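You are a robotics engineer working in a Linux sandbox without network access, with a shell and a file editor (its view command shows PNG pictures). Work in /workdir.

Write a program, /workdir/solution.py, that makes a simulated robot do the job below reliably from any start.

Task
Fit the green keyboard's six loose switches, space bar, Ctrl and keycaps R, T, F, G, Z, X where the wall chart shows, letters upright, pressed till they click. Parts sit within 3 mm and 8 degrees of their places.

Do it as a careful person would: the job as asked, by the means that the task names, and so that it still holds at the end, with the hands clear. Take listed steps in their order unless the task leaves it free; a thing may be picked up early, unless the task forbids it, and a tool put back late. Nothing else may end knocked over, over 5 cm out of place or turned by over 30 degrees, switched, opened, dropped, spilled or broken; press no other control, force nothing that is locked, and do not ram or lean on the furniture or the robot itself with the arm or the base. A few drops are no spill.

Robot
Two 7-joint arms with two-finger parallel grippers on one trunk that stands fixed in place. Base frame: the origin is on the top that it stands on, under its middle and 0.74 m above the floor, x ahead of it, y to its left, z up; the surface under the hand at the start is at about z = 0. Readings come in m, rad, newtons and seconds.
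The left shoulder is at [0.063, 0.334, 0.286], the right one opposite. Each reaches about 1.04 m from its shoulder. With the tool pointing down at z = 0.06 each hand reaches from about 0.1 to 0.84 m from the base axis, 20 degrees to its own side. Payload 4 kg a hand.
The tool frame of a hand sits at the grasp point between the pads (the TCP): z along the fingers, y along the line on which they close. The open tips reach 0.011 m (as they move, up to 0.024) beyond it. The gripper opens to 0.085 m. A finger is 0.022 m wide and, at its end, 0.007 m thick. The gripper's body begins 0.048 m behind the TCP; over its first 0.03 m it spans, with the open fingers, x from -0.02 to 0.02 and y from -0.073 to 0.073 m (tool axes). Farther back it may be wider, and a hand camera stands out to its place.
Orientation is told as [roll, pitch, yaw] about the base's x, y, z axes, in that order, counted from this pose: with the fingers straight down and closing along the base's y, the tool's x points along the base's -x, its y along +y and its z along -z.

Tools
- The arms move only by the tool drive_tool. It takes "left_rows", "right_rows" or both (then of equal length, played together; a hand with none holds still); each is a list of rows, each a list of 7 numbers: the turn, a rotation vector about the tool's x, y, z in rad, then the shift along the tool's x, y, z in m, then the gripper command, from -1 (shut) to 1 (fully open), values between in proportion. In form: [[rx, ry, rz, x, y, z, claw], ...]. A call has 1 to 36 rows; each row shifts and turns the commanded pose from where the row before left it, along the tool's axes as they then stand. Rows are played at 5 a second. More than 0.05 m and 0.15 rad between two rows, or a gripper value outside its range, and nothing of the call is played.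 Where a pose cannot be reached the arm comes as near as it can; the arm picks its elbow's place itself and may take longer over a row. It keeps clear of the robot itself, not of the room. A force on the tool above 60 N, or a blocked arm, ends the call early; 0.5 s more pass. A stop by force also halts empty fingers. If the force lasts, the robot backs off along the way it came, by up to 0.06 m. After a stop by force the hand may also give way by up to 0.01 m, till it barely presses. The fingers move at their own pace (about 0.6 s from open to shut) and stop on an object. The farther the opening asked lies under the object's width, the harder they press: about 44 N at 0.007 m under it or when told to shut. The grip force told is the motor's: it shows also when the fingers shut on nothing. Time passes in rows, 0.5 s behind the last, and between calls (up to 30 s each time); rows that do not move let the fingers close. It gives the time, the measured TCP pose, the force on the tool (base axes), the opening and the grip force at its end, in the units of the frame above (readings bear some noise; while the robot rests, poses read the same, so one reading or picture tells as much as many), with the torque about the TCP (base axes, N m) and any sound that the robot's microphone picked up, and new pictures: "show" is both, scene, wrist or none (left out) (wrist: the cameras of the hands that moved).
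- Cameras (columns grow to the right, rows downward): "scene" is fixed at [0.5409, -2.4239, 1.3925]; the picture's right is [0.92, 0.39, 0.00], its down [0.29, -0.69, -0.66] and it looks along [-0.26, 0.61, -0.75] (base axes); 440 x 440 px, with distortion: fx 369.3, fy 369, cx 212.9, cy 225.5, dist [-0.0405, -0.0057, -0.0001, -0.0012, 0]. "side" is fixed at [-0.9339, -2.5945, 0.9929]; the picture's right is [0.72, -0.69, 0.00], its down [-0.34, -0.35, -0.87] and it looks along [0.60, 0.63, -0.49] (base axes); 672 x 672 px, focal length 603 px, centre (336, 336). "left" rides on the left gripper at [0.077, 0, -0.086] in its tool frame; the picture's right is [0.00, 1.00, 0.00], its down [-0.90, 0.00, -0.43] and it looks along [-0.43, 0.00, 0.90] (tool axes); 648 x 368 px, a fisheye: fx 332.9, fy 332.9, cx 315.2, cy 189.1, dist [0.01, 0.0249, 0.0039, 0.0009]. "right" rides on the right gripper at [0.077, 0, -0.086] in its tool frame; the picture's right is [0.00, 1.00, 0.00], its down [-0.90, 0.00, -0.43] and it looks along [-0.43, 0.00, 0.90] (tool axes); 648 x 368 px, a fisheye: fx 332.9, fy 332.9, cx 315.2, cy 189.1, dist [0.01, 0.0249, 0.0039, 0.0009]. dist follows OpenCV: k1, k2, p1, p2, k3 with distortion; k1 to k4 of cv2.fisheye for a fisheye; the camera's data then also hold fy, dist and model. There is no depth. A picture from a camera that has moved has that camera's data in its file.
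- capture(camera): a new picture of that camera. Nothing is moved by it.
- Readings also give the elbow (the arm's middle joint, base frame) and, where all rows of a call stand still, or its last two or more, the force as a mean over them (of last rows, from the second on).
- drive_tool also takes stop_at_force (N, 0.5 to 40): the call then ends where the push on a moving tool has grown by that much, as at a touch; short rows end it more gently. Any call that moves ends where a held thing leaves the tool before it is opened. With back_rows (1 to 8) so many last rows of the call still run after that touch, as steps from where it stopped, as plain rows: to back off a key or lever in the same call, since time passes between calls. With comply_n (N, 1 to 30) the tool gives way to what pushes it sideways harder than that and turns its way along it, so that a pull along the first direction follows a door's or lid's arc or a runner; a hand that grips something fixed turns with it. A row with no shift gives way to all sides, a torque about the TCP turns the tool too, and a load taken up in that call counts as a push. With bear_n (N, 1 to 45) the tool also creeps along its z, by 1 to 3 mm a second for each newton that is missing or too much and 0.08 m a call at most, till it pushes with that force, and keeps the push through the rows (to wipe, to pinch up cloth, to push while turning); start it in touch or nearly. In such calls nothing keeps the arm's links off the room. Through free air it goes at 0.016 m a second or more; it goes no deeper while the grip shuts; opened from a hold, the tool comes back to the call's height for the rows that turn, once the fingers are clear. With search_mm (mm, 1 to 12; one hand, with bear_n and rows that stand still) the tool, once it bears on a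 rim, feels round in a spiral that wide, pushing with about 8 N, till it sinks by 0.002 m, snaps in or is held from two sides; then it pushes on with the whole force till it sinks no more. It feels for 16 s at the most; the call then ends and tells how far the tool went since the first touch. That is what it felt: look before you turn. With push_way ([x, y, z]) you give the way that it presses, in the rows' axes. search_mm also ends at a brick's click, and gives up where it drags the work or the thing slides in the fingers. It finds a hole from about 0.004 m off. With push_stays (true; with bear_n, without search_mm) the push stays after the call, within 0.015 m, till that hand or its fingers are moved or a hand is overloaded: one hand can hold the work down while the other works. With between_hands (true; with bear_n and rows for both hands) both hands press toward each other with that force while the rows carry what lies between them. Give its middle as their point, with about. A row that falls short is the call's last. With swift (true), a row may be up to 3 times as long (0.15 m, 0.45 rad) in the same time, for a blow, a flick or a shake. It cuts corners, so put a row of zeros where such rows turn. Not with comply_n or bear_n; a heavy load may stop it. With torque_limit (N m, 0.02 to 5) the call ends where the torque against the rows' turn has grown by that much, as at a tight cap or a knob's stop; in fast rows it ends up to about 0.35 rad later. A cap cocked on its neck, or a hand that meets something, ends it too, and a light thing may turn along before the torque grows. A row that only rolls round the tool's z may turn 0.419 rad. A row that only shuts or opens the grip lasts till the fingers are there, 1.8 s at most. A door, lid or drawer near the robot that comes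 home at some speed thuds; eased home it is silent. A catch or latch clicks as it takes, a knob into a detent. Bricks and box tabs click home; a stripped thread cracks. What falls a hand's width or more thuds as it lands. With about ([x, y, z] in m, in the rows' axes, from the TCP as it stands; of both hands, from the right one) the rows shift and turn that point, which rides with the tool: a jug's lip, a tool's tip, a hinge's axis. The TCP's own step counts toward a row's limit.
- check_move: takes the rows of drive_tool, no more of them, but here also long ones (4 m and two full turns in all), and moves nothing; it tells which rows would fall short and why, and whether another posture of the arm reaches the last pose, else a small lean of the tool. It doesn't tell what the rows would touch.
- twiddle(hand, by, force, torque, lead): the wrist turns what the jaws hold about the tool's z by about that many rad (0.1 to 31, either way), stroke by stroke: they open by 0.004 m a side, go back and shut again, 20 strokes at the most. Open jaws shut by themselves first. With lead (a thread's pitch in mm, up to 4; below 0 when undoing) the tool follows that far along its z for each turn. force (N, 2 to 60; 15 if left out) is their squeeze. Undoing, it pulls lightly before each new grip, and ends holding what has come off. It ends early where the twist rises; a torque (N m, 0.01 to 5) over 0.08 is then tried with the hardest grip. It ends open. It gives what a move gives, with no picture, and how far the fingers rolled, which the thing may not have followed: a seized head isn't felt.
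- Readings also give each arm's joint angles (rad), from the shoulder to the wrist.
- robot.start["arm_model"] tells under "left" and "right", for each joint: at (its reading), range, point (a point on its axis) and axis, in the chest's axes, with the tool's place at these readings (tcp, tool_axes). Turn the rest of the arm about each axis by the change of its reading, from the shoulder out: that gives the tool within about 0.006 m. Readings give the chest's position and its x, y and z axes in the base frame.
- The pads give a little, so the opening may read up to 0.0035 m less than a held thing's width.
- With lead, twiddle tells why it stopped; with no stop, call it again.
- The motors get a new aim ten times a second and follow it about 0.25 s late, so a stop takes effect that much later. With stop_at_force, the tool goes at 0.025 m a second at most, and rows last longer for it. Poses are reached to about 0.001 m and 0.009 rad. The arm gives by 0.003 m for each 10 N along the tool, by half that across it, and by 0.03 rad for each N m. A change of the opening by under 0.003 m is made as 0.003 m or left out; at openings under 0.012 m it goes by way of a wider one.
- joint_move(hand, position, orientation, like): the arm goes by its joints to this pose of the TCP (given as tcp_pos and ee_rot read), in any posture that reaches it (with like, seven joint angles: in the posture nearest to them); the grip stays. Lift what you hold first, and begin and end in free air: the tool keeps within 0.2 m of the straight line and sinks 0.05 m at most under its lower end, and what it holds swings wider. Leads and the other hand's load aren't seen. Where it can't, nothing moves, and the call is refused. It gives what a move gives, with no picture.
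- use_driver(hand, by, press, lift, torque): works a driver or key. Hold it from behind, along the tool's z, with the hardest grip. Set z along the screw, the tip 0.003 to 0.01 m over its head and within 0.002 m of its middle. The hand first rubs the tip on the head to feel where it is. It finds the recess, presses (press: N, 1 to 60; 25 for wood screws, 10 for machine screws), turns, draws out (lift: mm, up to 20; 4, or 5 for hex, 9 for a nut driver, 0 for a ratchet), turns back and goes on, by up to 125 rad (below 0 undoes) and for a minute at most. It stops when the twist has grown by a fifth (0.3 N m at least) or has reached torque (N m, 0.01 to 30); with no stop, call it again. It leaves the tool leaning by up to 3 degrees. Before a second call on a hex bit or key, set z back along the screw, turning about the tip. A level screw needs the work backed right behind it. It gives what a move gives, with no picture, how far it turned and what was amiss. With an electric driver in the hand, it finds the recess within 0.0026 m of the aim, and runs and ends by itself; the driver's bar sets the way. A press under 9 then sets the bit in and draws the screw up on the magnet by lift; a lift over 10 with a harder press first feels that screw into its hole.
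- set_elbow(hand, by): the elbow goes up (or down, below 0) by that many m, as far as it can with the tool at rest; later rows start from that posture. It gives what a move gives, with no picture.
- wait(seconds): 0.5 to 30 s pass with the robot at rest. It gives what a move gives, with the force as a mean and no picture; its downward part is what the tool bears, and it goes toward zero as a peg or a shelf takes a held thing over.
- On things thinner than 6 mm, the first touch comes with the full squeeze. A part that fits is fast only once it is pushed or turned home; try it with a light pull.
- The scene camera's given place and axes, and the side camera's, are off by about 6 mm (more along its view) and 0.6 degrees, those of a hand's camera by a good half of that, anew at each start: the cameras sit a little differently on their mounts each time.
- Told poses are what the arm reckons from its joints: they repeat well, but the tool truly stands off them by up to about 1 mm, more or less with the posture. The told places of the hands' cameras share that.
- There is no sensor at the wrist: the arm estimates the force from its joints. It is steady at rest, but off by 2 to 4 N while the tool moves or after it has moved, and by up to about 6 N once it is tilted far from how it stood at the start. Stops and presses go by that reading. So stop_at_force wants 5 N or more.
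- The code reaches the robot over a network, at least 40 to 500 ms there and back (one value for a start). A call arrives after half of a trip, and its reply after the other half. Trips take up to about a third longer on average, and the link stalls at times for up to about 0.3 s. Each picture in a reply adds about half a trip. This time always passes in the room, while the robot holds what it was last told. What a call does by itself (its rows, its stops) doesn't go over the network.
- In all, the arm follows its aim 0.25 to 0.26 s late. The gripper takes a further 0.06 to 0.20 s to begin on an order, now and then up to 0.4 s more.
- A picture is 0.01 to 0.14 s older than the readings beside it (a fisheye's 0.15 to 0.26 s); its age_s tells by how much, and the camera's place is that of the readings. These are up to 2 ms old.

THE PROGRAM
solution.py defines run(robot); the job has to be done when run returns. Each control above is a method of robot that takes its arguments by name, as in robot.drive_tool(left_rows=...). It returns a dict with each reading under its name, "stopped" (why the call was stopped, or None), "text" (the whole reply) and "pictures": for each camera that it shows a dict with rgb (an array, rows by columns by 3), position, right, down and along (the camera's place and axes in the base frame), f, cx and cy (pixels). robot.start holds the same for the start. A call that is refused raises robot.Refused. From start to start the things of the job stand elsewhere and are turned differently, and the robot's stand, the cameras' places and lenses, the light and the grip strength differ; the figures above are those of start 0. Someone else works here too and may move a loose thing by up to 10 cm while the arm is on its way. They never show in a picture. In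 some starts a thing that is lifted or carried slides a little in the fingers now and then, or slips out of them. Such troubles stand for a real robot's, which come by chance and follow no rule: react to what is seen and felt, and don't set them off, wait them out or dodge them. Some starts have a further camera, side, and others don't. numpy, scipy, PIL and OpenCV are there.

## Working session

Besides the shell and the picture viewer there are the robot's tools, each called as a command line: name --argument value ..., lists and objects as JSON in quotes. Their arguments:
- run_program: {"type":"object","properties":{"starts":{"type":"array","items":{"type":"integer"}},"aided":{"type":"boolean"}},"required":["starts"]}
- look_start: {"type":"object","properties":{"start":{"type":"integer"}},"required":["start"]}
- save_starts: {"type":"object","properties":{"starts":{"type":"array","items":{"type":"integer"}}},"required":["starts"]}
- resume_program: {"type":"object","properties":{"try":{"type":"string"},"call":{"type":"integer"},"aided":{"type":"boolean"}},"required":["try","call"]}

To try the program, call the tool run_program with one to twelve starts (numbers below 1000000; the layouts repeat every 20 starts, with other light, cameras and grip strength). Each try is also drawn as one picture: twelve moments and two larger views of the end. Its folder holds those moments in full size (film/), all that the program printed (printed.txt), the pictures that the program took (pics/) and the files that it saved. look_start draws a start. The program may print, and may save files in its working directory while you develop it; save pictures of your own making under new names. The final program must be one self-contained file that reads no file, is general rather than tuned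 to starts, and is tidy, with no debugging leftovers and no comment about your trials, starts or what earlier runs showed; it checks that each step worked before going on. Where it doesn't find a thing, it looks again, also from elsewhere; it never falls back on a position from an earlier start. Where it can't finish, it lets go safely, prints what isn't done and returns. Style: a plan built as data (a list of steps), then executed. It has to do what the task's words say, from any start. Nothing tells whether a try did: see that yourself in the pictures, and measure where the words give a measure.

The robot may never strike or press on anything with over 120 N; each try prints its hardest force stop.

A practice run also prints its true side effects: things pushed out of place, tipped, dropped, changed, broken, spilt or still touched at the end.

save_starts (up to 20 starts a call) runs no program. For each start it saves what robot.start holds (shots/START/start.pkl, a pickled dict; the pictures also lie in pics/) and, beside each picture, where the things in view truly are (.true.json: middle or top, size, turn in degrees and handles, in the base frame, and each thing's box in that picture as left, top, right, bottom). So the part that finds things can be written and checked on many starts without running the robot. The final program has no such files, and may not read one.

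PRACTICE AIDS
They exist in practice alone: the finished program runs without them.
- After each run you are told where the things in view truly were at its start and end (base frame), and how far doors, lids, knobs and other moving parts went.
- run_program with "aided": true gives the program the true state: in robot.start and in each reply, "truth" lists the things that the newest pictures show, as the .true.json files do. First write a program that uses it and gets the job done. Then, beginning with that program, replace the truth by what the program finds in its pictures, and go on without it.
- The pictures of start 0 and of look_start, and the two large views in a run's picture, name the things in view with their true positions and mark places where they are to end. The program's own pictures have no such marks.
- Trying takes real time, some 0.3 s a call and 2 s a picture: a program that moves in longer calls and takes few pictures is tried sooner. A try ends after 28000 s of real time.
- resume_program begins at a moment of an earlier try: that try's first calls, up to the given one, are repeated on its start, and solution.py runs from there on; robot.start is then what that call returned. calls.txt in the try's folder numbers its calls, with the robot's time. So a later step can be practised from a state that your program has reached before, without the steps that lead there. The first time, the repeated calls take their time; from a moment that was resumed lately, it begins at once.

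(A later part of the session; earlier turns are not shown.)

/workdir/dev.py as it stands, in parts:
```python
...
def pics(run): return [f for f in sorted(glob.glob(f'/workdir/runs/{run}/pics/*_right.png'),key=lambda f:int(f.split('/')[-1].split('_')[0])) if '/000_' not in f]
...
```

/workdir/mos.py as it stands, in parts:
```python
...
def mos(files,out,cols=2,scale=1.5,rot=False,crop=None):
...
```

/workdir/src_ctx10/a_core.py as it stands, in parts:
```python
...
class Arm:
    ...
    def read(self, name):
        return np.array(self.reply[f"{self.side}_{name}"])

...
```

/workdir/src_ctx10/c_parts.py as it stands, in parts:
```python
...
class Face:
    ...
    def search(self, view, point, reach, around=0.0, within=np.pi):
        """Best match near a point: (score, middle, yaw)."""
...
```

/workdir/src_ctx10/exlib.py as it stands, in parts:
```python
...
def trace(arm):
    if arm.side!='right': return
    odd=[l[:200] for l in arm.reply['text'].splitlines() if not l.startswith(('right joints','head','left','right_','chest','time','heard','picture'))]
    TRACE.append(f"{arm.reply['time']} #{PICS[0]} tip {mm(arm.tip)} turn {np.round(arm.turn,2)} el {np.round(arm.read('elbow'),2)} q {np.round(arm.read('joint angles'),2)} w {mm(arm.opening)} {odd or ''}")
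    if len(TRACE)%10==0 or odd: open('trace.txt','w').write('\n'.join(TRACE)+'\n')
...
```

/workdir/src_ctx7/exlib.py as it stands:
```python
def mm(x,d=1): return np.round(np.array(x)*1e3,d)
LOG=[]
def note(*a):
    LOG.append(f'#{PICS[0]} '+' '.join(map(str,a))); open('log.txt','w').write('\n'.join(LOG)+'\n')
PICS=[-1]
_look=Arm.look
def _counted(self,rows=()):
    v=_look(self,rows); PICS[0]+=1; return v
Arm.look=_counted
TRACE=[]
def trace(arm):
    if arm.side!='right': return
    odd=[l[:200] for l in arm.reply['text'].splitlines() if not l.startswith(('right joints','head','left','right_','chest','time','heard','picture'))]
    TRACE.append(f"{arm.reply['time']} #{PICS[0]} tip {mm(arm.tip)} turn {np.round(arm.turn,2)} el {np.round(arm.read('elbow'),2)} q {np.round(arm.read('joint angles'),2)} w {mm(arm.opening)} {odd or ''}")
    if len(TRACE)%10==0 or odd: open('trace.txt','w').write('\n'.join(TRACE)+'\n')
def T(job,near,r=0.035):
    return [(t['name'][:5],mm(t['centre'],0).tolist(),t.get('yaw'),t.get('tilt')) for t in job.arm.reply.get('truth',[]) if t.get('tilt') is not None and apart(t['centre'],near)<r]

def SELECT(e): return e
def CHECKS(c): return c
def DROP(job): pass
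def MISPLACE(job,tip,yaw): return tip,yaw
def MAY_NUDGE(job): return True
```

```bash
cd /workdir; sed -n '/^#56 == Ctrl/,/^#9[0-9] ==/p' runs/029_start163/log.txt | cut -c1-200 | head -40; grep -n " #5[78] " runs/029_start163/trace.txt | cut -c1-150; ls runs/029_start163 runs/029_start163/pics | head -20; cat mos.py | head -30
```

```text
#56 == Ctrl Ctrl 0 634.4
#57  seen Ctrl ('Ctrl', 0.9)
#57  pick Ctrl turn -90.0 clear 4.3 [ 0.  0. -6.]
#58  felt -2.4
#58 TROUBLE the Ctrl is not felt where it was seen [ 355.8 -192.2    7.2] 
#58 == Ctrl Ctrl 1 654.5
#64  lumps [ 355. -192.   10.] [] []
#71  lumps [ 475. -192.   10.] [] []
#77  lumps [ 235. -192.   10.] [([274.0, -201.0, 9.0], 0.61)] []
#78   upright? [ 274.4 -200.7    9.6] ('Ctrl', 0.92) []
#79  seen Ctrl ('Ctrl', 0.91)
#81  fetch [ 273.9 -200.     9.6] [-132.  -12.    0.] [ 344. -186.    0.]
#81   grab [-0.5  0.4 -0.2] [-132.  -12.    0.] 33.1 20.9 True
#81   down [-0.1 -0.7 -0.3] True
#82  seen Ctrl ('Ctrl', 0.91)
#82  pick Ctrl turn 0.0 clear 4.3 [ 0.  0. -6.]
#83   in [ 0.1 -0.2 -0.3] [0.5 0.5 0.4] -0.1
#83   shut [0.5 0.6 0.3] 20.9 18.3
#84   kb 0.26 [-0.5 -0.3]
#84   hold [-0.5 -0.6 -6.3] [-0.6  0.  -6.3] 0.87 0.02
#84   set [-0.5 -0.4  0.2] 0.9
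#85   kb 0.26 [-0.6 -0.1]
#85   on key ('Ctrl', 0.91, [0.1, -0.1], -0.2)
#85   press heard: snap [(16.5, 7.2), (16.4, 10.4), (16.3, 13.9), (15.2, 15.5)]
#85 == R R 0 840.3
#86  seen R ('R', 0.94)
#86  pick R turn 0.0 clear -0.9 [-2.3 -0.9 -3.2]
#86  drag [-90.   0.  -4.] clear [1.2 2.9] [ 2.8 -7.  -2.4] [ 6. -0.  0.] [ 1. -0.  0.]
#87   in [ 0.3 -0.1 -0.3] [0.4 0.5 0.3] 0.8
#87   pinch [0.7 0.4 0.2] 16.0 18.2 [-0.6 -0.1 -0.3]
#88  seen R ('R', 0.94)
#88  pick R turn -90.0 clear 2.0 [ 0.   0.  -4.2]
#89   in [ 0.3  0.2 -0.3] [-0.1  0.3  0.6] 0.5
#89   shut [-0.1  0.4  0.6] 16.0 18.1
#90   kb 0.21 [1.2 0.4]
#90   hold [ 0.1 -0.4 -4.8] [ 0.9  0.1 -4.8] 0.48 -0.041
#91   hold [ 0.1 -0.4 -4.8] [ 0.9 -0.1 -4.8] 0.57 0.122
#92   hold [ 0.1 -0.4 -4.8] [ 0.7  0.  -4.8] 0.49 0.078
#92   set [ 0.5 -0.3  0.7] -0.4
#93   kb 0.27 [-0.5 -0.1]
340:647.0 #57 tip [ 355.9 -192.4   39.7] turn [-4.34  0.    0.  ] el [ 0.23 -0.22  0.66] q [ 0.61  0.48  0.23  2.23 -0.24  0.45 -1.38] w 10.1 
341:647.9 #57 tip [ 356.  -192.3   39.8] turn [-4.34  0.    0.  ] el [ 0.23 -0.22  0.66] q [ 0.61  0.48  0.23  2.23 -0.24  0.45 -1.38] w 10.1 
342:649.5 #58 tip [ 355.2 -192.7   12.1] turn [-4.34  0.    0.  ] el [ 0.25 -0.21  0.64] q [ 0.57  0.56  0.18  2.25 -0.28  0.35 -1.34] w 10.1 
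343:651.1 #58 tip [ 355.8 -192.2    7.2] turn [-4.34  0.    0.  ] el [ 0.26 -0.21  0.64] q [ 0.56  0.57  0.18  2.25 -0.29  0.33 -1.34] w 10.1 
344:652.6 #58 tip [ 355.9 -192.2    7.2] turn [-4.34  0.    0.  ] el [ 0.26 -0.21  0.64] q [ 0.56  0.57  0.18  2.25 -0.29  0.33 -1.34] w 14.8 
345:654.5 #58 tip [ 355.4 -192.5   50.3] turn [-4.34  0.    0.  ] el [ 0.21 -0.22  0.66] q [ 0.62  0.46  0.25  2.22 -0.24  0.48 -1.38] w 14.8 
346:662.5 #58 tip [ 407.6 -191.8   99.8] turn [0. 0. 0.] el [ 0.27 -0.37  0.65] q [-0.18  0.54 -0.77  2.    0.52  0.8   2.  ] w 10.1 
347:664.1 #58 tip [ 410.5 -192.   100.2] turn [0. 0. 0.] el [ 0.28 -0.38  0.64] q [-0.21  0.57 -0.83  1.99  0.58  0.84  2.19] w 10.1 
runs/029_start163:
cal.npy
calls.txt
film
film.png
log.txt
pics
printed.txt
scans.pkl
solution.py
trace.txt

runs/029_start163/pics:
000_left.json
000_left.png
000_right.json
000_right.png
000_scene.json
000_scene.png
000_side.json
import sys
from PIL import Image, ImageDraw
def mos(files,out,cols=2,scale=1.5,rot=False,crop=None):
    ims=[Image.open(f).convert('RGB') for f in files]
    if crop: ims=[im.crop(crop) for im in ims]
    if rot: ims=[im.rotate(180) for im in ims]
    ims=[im.resize((int(im.width*scale),int(im.height*scale)),Image.BICUBIC) for im in ims]
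    w,h=max(i.width for i in ims),max(i.height for i in ims)
    W=Image.new('RGB',(w*cols,h*((len(ims)+cols-1)//cols)))
    for i,im in enumerate(ims):
        ImageDraw.Draw(im).text((3,3),'/'.join(files[i].split('/')[-3::2]),fill=(0,255,255))
        W.paste(im,((i%cols)*w,(i//cols)*h))
    W.save(out)
if __name__=='__main__':
    mos(sys.argv[4:],sys.argv[1],int(sys.argv[2]),float(sys.argv[3]))
```

```bash
cd /workdir; grep -h "sunk" runs/029_*/log.txt | awk '{print $2=="not"?"X":$3}' | sort -n | uniq -c | tr '\n' ';'; echo; sed -n '/== brown Home/,/== Space/p' runs/029_start160/log.txt | cut -c1-900 | head -70
```

```text
      4 X;     38 1;     15 2;      5 3;      5 4;      5 5;      1 6;      1 8;      1 14;      1 16;
#33 == brown Home 0 345.1
#34  seen brown ('brown', 0.89)
#34  pick brown turn -0.0 clear 7.8 [ 0.   0.  -2.9]
#35   in [ 0.1 -0.  -1.6] [0.2 0.5 0.2] 2.3
#35   shut [0.5 0.6 0. ] 12.7 16.6
#36   kb 0.44 [-0.6  0.3]
#36   hold [-0.5 -0.6 -2.9] [ 1.2 -0.9 -2.9] 0.31 -0.089
#37   hold [-0.5 -0.6 -2.9] [ 0.8 -1.1 -2.9] 0.47 -0.029
#37   not sunk dz -0.8 slack [-0.9 -0.4]|0.0 0.0>0.1 0.6 -0.1|0.0 0.0>0.1 0.8 -0.1|0.0 0.0>-0.1 0.1 -0.1|0.2 -0.1>0.1 -0.4 -0.2|0.4 0.1>0.7 0.5 -0.2|0.4 0.1>0.0 0.3 0.0|0.4 0.0>1.0 -0.1 0.1|0.4 0.0>0.4 0.2 0.1|-0.4 -0.2>-0.0 0.3 0.1|-0.4 -0.2>-0.1 -0.0 0.1|-0.4 -0.2>0.1 0.2 0.1|-0.4 -0.2>-0.7 -0.1 0.0|0.4 -0.3>-0.0 -0.0 0.0|0.5 -0.3>1.2 0.4 -0.1|0.5 -0.3>0.8 -0.1 -0.1|-0.4 -0.5>-0.2 -0.3 0.0
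#38   kb 0.43 [ 0.6 -0.3]
#38   hold [-0.5 -0.  -2.9] [ 0.9 -1.5 -2.9] 0.42 -0.111
#39   hold [-0.5 -0.  -2.9] [ 0.7  0.4 -2.9] 0.56 0.082
#39   not sunk dz -0.7 slack [-1.  -0.9]|0.0 0.0>0.2 0.2 0.4|-0.1 -0.1>0.3 0.0 0.5|-0.2 -0.1>-0.3 -0.2 0.5|-0.3 0.3>-0.2 0.5 0.4|0.2 -0.3>0.5 -0.2 0.4|-0.2 0.0>0.2 0.2 0.4|-0.2 0.0>0.1 0.4 0.4|0.0 -0.3>0.5 -0.1 0.4|0.0 -0.3>0.1 0.0 0.5|0.0 -0.5>0.2 -0.6 0.2|-0.4 0.1>-0.6 -0.1 0.4|-0.4 0.3>-0.4 0.7 0.3|-0.4 0.2>-0.8 0.5 0.4|-0.4 0.2>-0.1 -0.2 0.0|-0.4 0.2>-0.1 0.5 0.1|-0.4 0.2>-0.4 0.3 0.2|-0.3 -0.7>0.1 -0.5 0.2|-0.4 -0.7>-0.1 -0.6 0.2|0.6 0.4>0.8 1.0 0.3|0.6 0.4>0.3 0.8 0.3|0.7 0.4>1.1 1.2 0.3|0.7 0.4>1.1 1.2 0.3|0.7 0.4>1.1 1.1 0.3|0.7 0.4>1.4 1.5 0.3|0.7 0.4>1.8 1.8 0.1|0.7 0.4>2.3 2.1 0.2|0.7 0.4>2.6 2.2 0.2|0.7 0.4>2.5 2.3 0.2|0.7 0.4>2.4 2.2 0.2|0.7 0.4>2.4 2.3 0.2|0.7 0.4>2.3 2.4 0.2|0.7 0.4>2.2 2.4 0.2
#39 TROUBLE the switch does not sink into the socket of Home [322.2 -48.   20.8] 
#39   down [2.3 2.2 0.9] True
#39 == brown Home 1 522.4
#46  lumps [425.  43.  13.] [([429.0, 47.0, 18.0], 0.39)] []
#47   upright? [429.2  47.4  14.8] None []
#47  salvage [429.2  47.4  18. ] 0.28 [8.2 8.2] [429.2  47.4   9.2] []
#49 TROUBLE the right arm stopped: stopped in row 2 (right hand): the held thing left the tool; the commanded pose is now the measured one [429.6  47.4   9.2] 
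#49 == brown Home 2 579.4
#56  lumps [425.  43.  13.] [([430.0, 47.0, 16.0], 0.3)] []
#63  lumps [305.  43.  13.] [([430.0, 47.0, 16.0], 0.3), ([346.0, -14.0, 14.0], 0.17)] []
#70  lumps [545.  43.  13.] [([430.0, 47.0, 16.0], 0.3), ([346.0, -14.0, 14.0], 0.17)] []
#71   upright? [430.2  47.4  14.8] None []
#71  salvage [430.2  47.4  16.5] 0.21 [8.2 8.2] [430.2  47.4   9.2] []
#73   grab [-0.7  0.1  0.3] [12.  0.  0.] 32.3 17.3 True
#73   down [0.  0.6 3.5] True
#74   lump [ 401.9 -170.9    6. ] 2.36 2.5 None
#74   upright? [ 401.1 -170.9   10.8] None []
#74   grab [-0.   0.   0.2] [-225.    0.    0.] 32.0 16.8 True
#74   down [-0.2  0.4  0.1] True
#74   detour [ 401.7 -170.    32. ] [ 397.7 -167.7   32. ] [-3.94  0.    0.  ] [-0.8   0.85  0.  ]
#74   grab [ 0.2 -0.3 -0.5] [-46.  49.   0.] 28.0 17.3 True
#74   down [ 1.  -0.   0.3] True
#75   lump [ 393.8 -174.8    6. ] 1.57 0.0 3.12
#75   upright? [ 393.2 -174.6   10.8] None []
#75   grab [-0.2  0.2  0.4] [-180.    0.    0.] 32.0 15.6 True
#75   down [0.5 0.1 0.1] True
#75   grab [-0.2  0.   0.3] [-46.  49.   0.] 28.0 15.6 True
#75   down [-0.2 -0.3 -0.6] True
#76   lump [ 396.8 -172.5    6. ] 2.36 0.7 None
#76   upright? [ 396.1 -172.5   10.8] ('brown', 0.83) []
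#77  seen brown ('brown', 0.85)
#77  pick brown turn -90.0 clear 8.6 [ 0.   0.  -2.9]
#78   in [-0.4  0.7 -0.2] [ 0.2 -0.7  0.3] -0.1
#78   shut [ 0.1 -0.7  0.4] 13.2 14.2
#79   kb 0.44 [ 0.6 -0.2]
#79   hold [-0.1  0.7 -3.3] [-2.1  0.3 -3.3] 0.67 0.0
#80   hold [-0.1  0.7 -3.3] [-1.2 -0.5 -3.3] 0.67 0.004
#81   hold [-0.1  0.7 -3.3] [-2.4  0.5 -3.3] 0.36 0.109
#81   sunk 5 dz 0.5 slack [ 0.7 -1. ]|0.0 0.0>-0.0 0.2 -0.1|0.0 -0.3>0.2 -0.7 -0.3|0.0 -0.3>-0.2 -0.1 -0.1|0.3 -0.2>0.1 -0.1 -0.1|0.5 0.1>-0.2 0.4 -1.0
#82   kb 0.3 [0.1 0.6]
#82   on key ('brown', 0.89, [-0.4, 0.0], 0.5)
#82   press heard: clickheard: snap [(6.6, 8.1), (6.3, 14.2), (5.3, 16.8)]
#82 == brown O 0 930.2
#83  seen brown ('brown', 0.86)
#83  pick brown turn -0.0 clear 0.9 [ 0.   0.  -2.6]
#84   in [ 0.2 -0.4 -0.3] [-0.2  0.6 -0.2] 0.1
#84   shut [-0.   0.7  0.2] 12.7 19.0
#85   kb 0.37 [ 0.4 -0.4]
#85   hold [ 0.  -0.7 -2.8] [-0.1  0.2 -2.8] 0.94 -0.006
#85   sunk 2 dz 0.3 slack [-0.1 -0.3]|0.0 0.0>0.2 -0.4 -0.0|0.0 0.1>-0.6 -0.0 -2.2
#86   kb 0.28 [-0.5  0.1]
#86   on key ('brown', 0.91, [-0.3, -0.1], 0.4)
#86   press heard: clickheard: snap [(6.3, 9.0), (6.0, 13.8), (5.2, 16.1)]
#86 == Space Space 0 986.0
```

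```bash
cd /workdir; ls runs/029_start160/pics | sed -n '1,14p'; cat show.sh; grep -n " #3[45] " runs/029_start160/trace.txt | cut -c1-150 | head -30
```

```text
000_left.json
000_left.png
000_right.json
000_right.png
000_scene.json
000_scene.png
000_side.json
000_side.png
002_right.json
002_right.png
004_right.json
004_right.png
005_right.json
005_right.png
# usage: show.sh run_start  'kind key'
awk -v k="== $2 " '/ == /{p=index($0,k)>0} p' runs/$1/log.txt | grep -v " kb \| off turn\| shut \|  hold\| set \|press" | sed 's/np.float64//g' | grep -v " change \|   in \|   in2 \| seen [A-Za-z]* (" | cut -c1-${3:-230}
188:352.0 #34 tip [425.5  43.7  44.1] turn [0.33 0.   0.  ] el [ 0.35 -0.2   0.56] q [ 0.44  0.87 -0.62  1.54  0.58  0.93  2.22] w 10.1 
189:353.2 #35 tip [424.6  43.4  16.2] turn [0.33 0.   0.  ] el [ 0.36 -0.19  0.55] q [ 0.45  0.91 -0.6   1.56  0.61  0.88  2.2 ] w 10.1 
190:355.4 #35 tip [424.9  43.4  13.2] turn [0.33 0.   0.  ] el [ 0.36 -0.19  0.55] q [ 0.45  0.91 -0.6   1.56  0.62  0.86  2.19] w 12.0 
191:356.2 #35 tip [425.7  43.6  17.3] turn [0.33 0.   0.  ] el [ 0.36 -0.19  0.55] q [ 0.45  0.9  -0.6   1.56  0.62  0.87  2.19] w 11.5 
192:357.6 #35 tip [425.6  43.6  17.2] turn [0.33 0.   0.  ] el [ 0.36 -0.19  0.55] q [ 0.45  0.9  -0.6   1.56  0.62  0.87  2.19] w 16.1 
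193:358.6 #35 tip [426.1  43.5  15.7] turn [0.33 0.   0.  ] el [ 0.36 -0.19  0.55] q [ 0.45  0.91 -0.6   1.56  0.62  0.87  2.19] w 16.1 
194:359.6 #35 tip [426.1  43.6  15.8] turn [0.33 0.   0.  ] el [ 0.36 -0.19  0.55] q [ 0.45  0.9  -0.6   1.56  0.62  0.87  2.19] w 16.1 
195:360.7 #35 tip [425.   43.2  15.8] turn [0.33 0.   0.  ] el [ 0.36 -0.19  0.55] q [ 0.45  0.9  -0.6   1.56  0.62  0.87  2.19] w 16.1 
196:361.7 #35 tip [425.   43.2  15.7] turn [0.33 0.   0.  ] el [ 0.36 -0.19  0.55] q [ 0.45  0.9  -0.6   1.56  0.62  0.87  2.19] w 16.1 
197:362.7 #35 tip [424.6  44.1  16.9] turn [0.33 0.   0.  ] el [ 0.36 -0.19  0.55] q [ 0.45  0.9  -0.6   1.56  0.62  0.87  2.19] w 16.1 
198:364.3 #35 tip [424.5  43.8  11.8] turn [0.33 0.   0.  ] el [ 0.36 -0.19  0.55] q [ 0.46  0.91 -0.6   1.56  0.62  0.86  2.19] w 16.1 
199:365.3 #35 tip [424.6  43.9  11.8] turn [0.33 0.   0.  ] el [ 0.36 -0.19  0.55] q [ 0.46  0.91 -0.6   1.56  0.62  0.86  2.19] w 16.1 
200:366.3 #35 tip [424.9  43.7  10.8] turn [0.33 0.   0.  ] el [ 0.36 -0.19  0.55] q [ 0.46  0.91 -0.59  1.56  0.62  0.86  2.18] w 16.1 
201:367.4 #35 tip [424.9  43.7  10.8] turn [0.33 0.   0.  ] el [ 0.36 -0.19  0.55] q [ 0.46  0.91 -0.59  1.56  0.62  0.86  2.18] w 16.1 
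202:368.4 #35 tip [424.8  43.8  10.1] turn [0.33 0.   0.  ] el [ 0.36 -0.19  0.55] q [ 0.46  0.91 -0.59  1.56  0.62  0.86  2.18] w 16.1 
203:369.5 #35 tip [424.5  43.8  10. ] turn [0.33 0.   0.  ] el [ 0.36 -0.19  0.55] q [ 0.46  0.91 -0.59  1.56  0.62  0.86  2.18] w 13.7 
204:370.9 #35 tip [424.5  43.8  10.3] turn [0.33 0.   0.  ] el [ 0.36 -0.19  0.55] q [ 0.46  0.91 -0.59  1.56  0.62  0.86  2.18] w 12.7 
205:372.1 #35 tip [425.2  43.5  19.1] turn [0.33 0.   0.  ] el [ 0.36 -0.19  0.55] q [ 0.45  0.9  -0.6   1.56  0.62  0.87  2.19] w 12.7 
206:374.3 #35 tip [320.4 -50.   33.8] turn [0.05 0.   0.  ] el [ 0.29 -0.23  0.62] q [ 0.44  0.65 -0.54  2.04  0.57  0.61  1.82] w 12.7 
```

```bash
cd /workdir; grep -n "def one" -A 8 dev.py; python - <<'E'
exec(open('/workdir/dev.py').read())
import glob
fs=sorted(glob.glob('runs/029_start160/pics/*_right.png'))[1:]
print(len(fs))
from mos import mos
mos([fs[k] for k in (34,35,36,37,38,39)],'v/a.png',3,3.0,crop=(235,170,395,300))
E
python - <<'E'
import re,glob,numpy as np
for f in sorted(glob.glob('/workdir/runs/029_*/trace.txt')):
    L=[l for l in open(f)]
    R=[(float(l.split()[0]),[float(x) for x in re.search(r'tip \[([^]]*)\]',l).group(1).split()],float(re.search(r' w (\S+)',l).group(1))) for l in L if ' w ' in l]
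    out=[]
    for a,b,c,d in zip(R,R[1:],R[2:],R[3:]):
        if 38<a[1][2]<47 and 15.5<b[1][2]<19 and 12<c[1][2]<15.5 and 8<b[2]<11.5 and c[0]<560: out.append(f"{c[1][2]:.1f}/{b[2]:.1f}>{c[2]:.1f}")
    print(f[-18:-10],' '.join(out))
E
```

```text
27:def one(run,n):
28-    x=np.load(f'/workdir/runs/{run}/cal.npy'); return View(load(pics(run)[n]),x[:6])
228
start147 14.1/9.9>9.9 14.1/9.9>9.9 14.0/9.9>9.9 13.8/9.9>9.9 14.2/9.9>9.9 14.0/9.9>9.9
start148 14.6/9.9>9.9 14.7/9.9>9.9 14.7/9.9>9.9 14.4/9.9>9.9 14.5/9.9>9.9 14.4/9.9>9.9
start149 14.6/9.9>9.7 14.8/9.9>9.9 14.6/9.9>9.7 14.7/9.9>9.9 14.5/9.9>9.9 14.4/9.9>9.9
start150 14.2/9.9>9.9 13.9/9.9>9.9 14.1/9.9>9.2 13.7/9.9>9.9 13.9/9.9>9.9 14.1/9.9>9.9
start151 14.6/9.9>9.9 14.4/9.9>9.9 14.4/9.9>9.9 14.5/9.9>8.1 14.4/9.9>9.9 14.5/9.9>9.9
start160 14.3/10.1>10.1 14.0/10.1>10.1 14.1/10.1>10.1 13.2/10.1>12.0
start161 14.8/10.0>10.0 14.5/10.0>10.0 14.7/10.0>10.0 14.6/10.0>10.0 14.7/10.0>10.0 14.6/10.0>10.0
start162 14.8/9.9>9.9 14.6/9.9>9.9 14.8/9.9>9.9 13.4/9.9>11.9
start163 14.8/10.1>10.1 14.5/10.1>10.1 14.6/10.1>10.1 14.6/10.1>10.1 14.9/9.5>9.5 14.8/10.1>10.1 14.6/10.1>10.1
start164 14.7/10.0>10.0 14.3/10.0>10.0 14.5/10.0>10.0 14.6/10.0>10.0 14.4/10.0>10.0 14.4/10.0>10.0
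start165 14.7/9.9>9.9 14.6/9.9>9.9 14.5/9.9>9.9 14.4/9.9>9.9 14.4/9.9>9.9 14.3/9.9>8.1
start178 14.9/9.9>9.9 14.8/8.2>8.2 14.6/9.9>9.9 14.7/9.9>9.9 14.9/9.9>9.9 14.8/9.9>9.9 14.9/9.9>4.1
```

View /workdir/v/a.png

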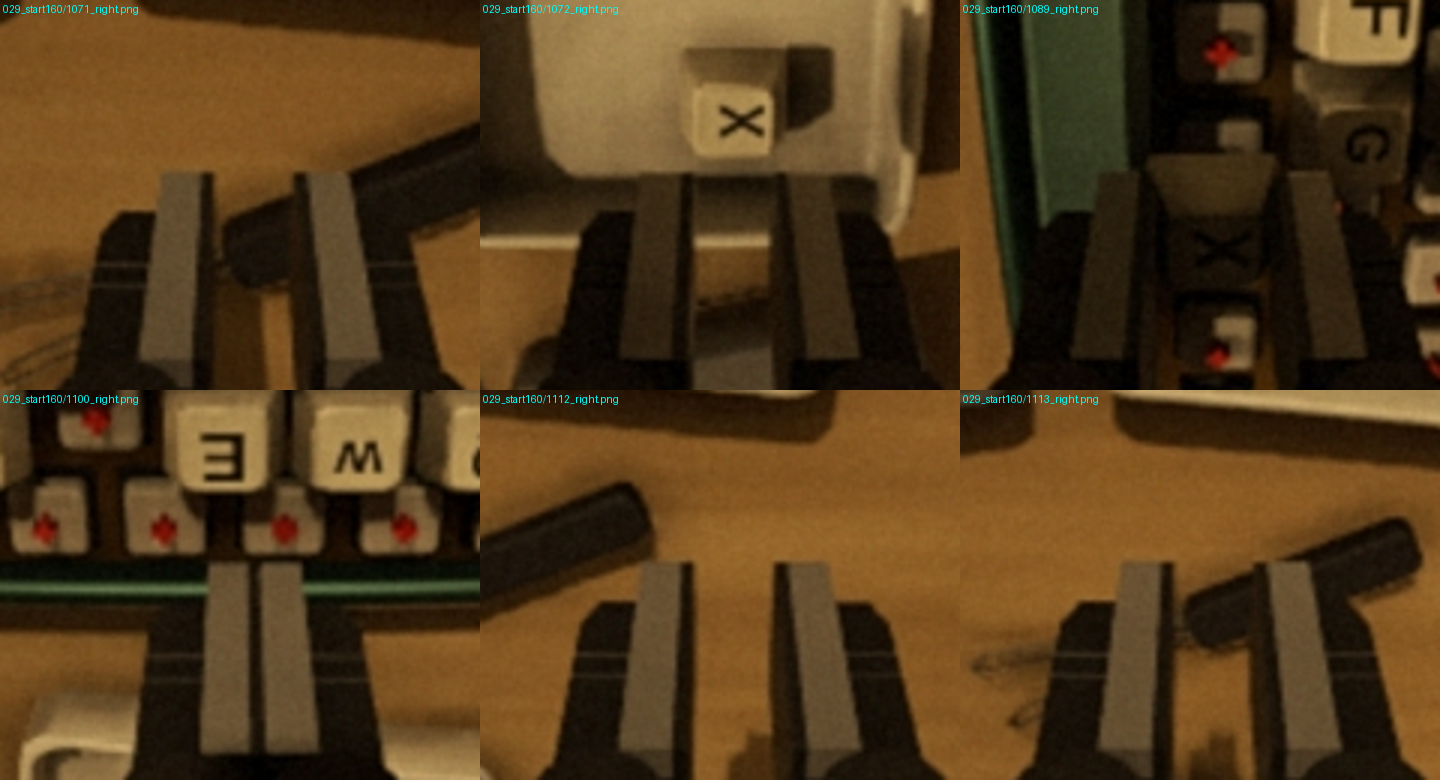

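```bash
cd /workdir; python - <<'E'
exec(open('/workdir/dev.py').read())
fs=[f if f.endswith('png') else f[:-4]+'png' for f in pics('029_start160')]
from mos import mos
mos([fs[k] for k in (35,36,37,38,39,85)],'v/a.png',3,3.6,crop=(255,170,375,290))
E
```

```text
(no output)
```

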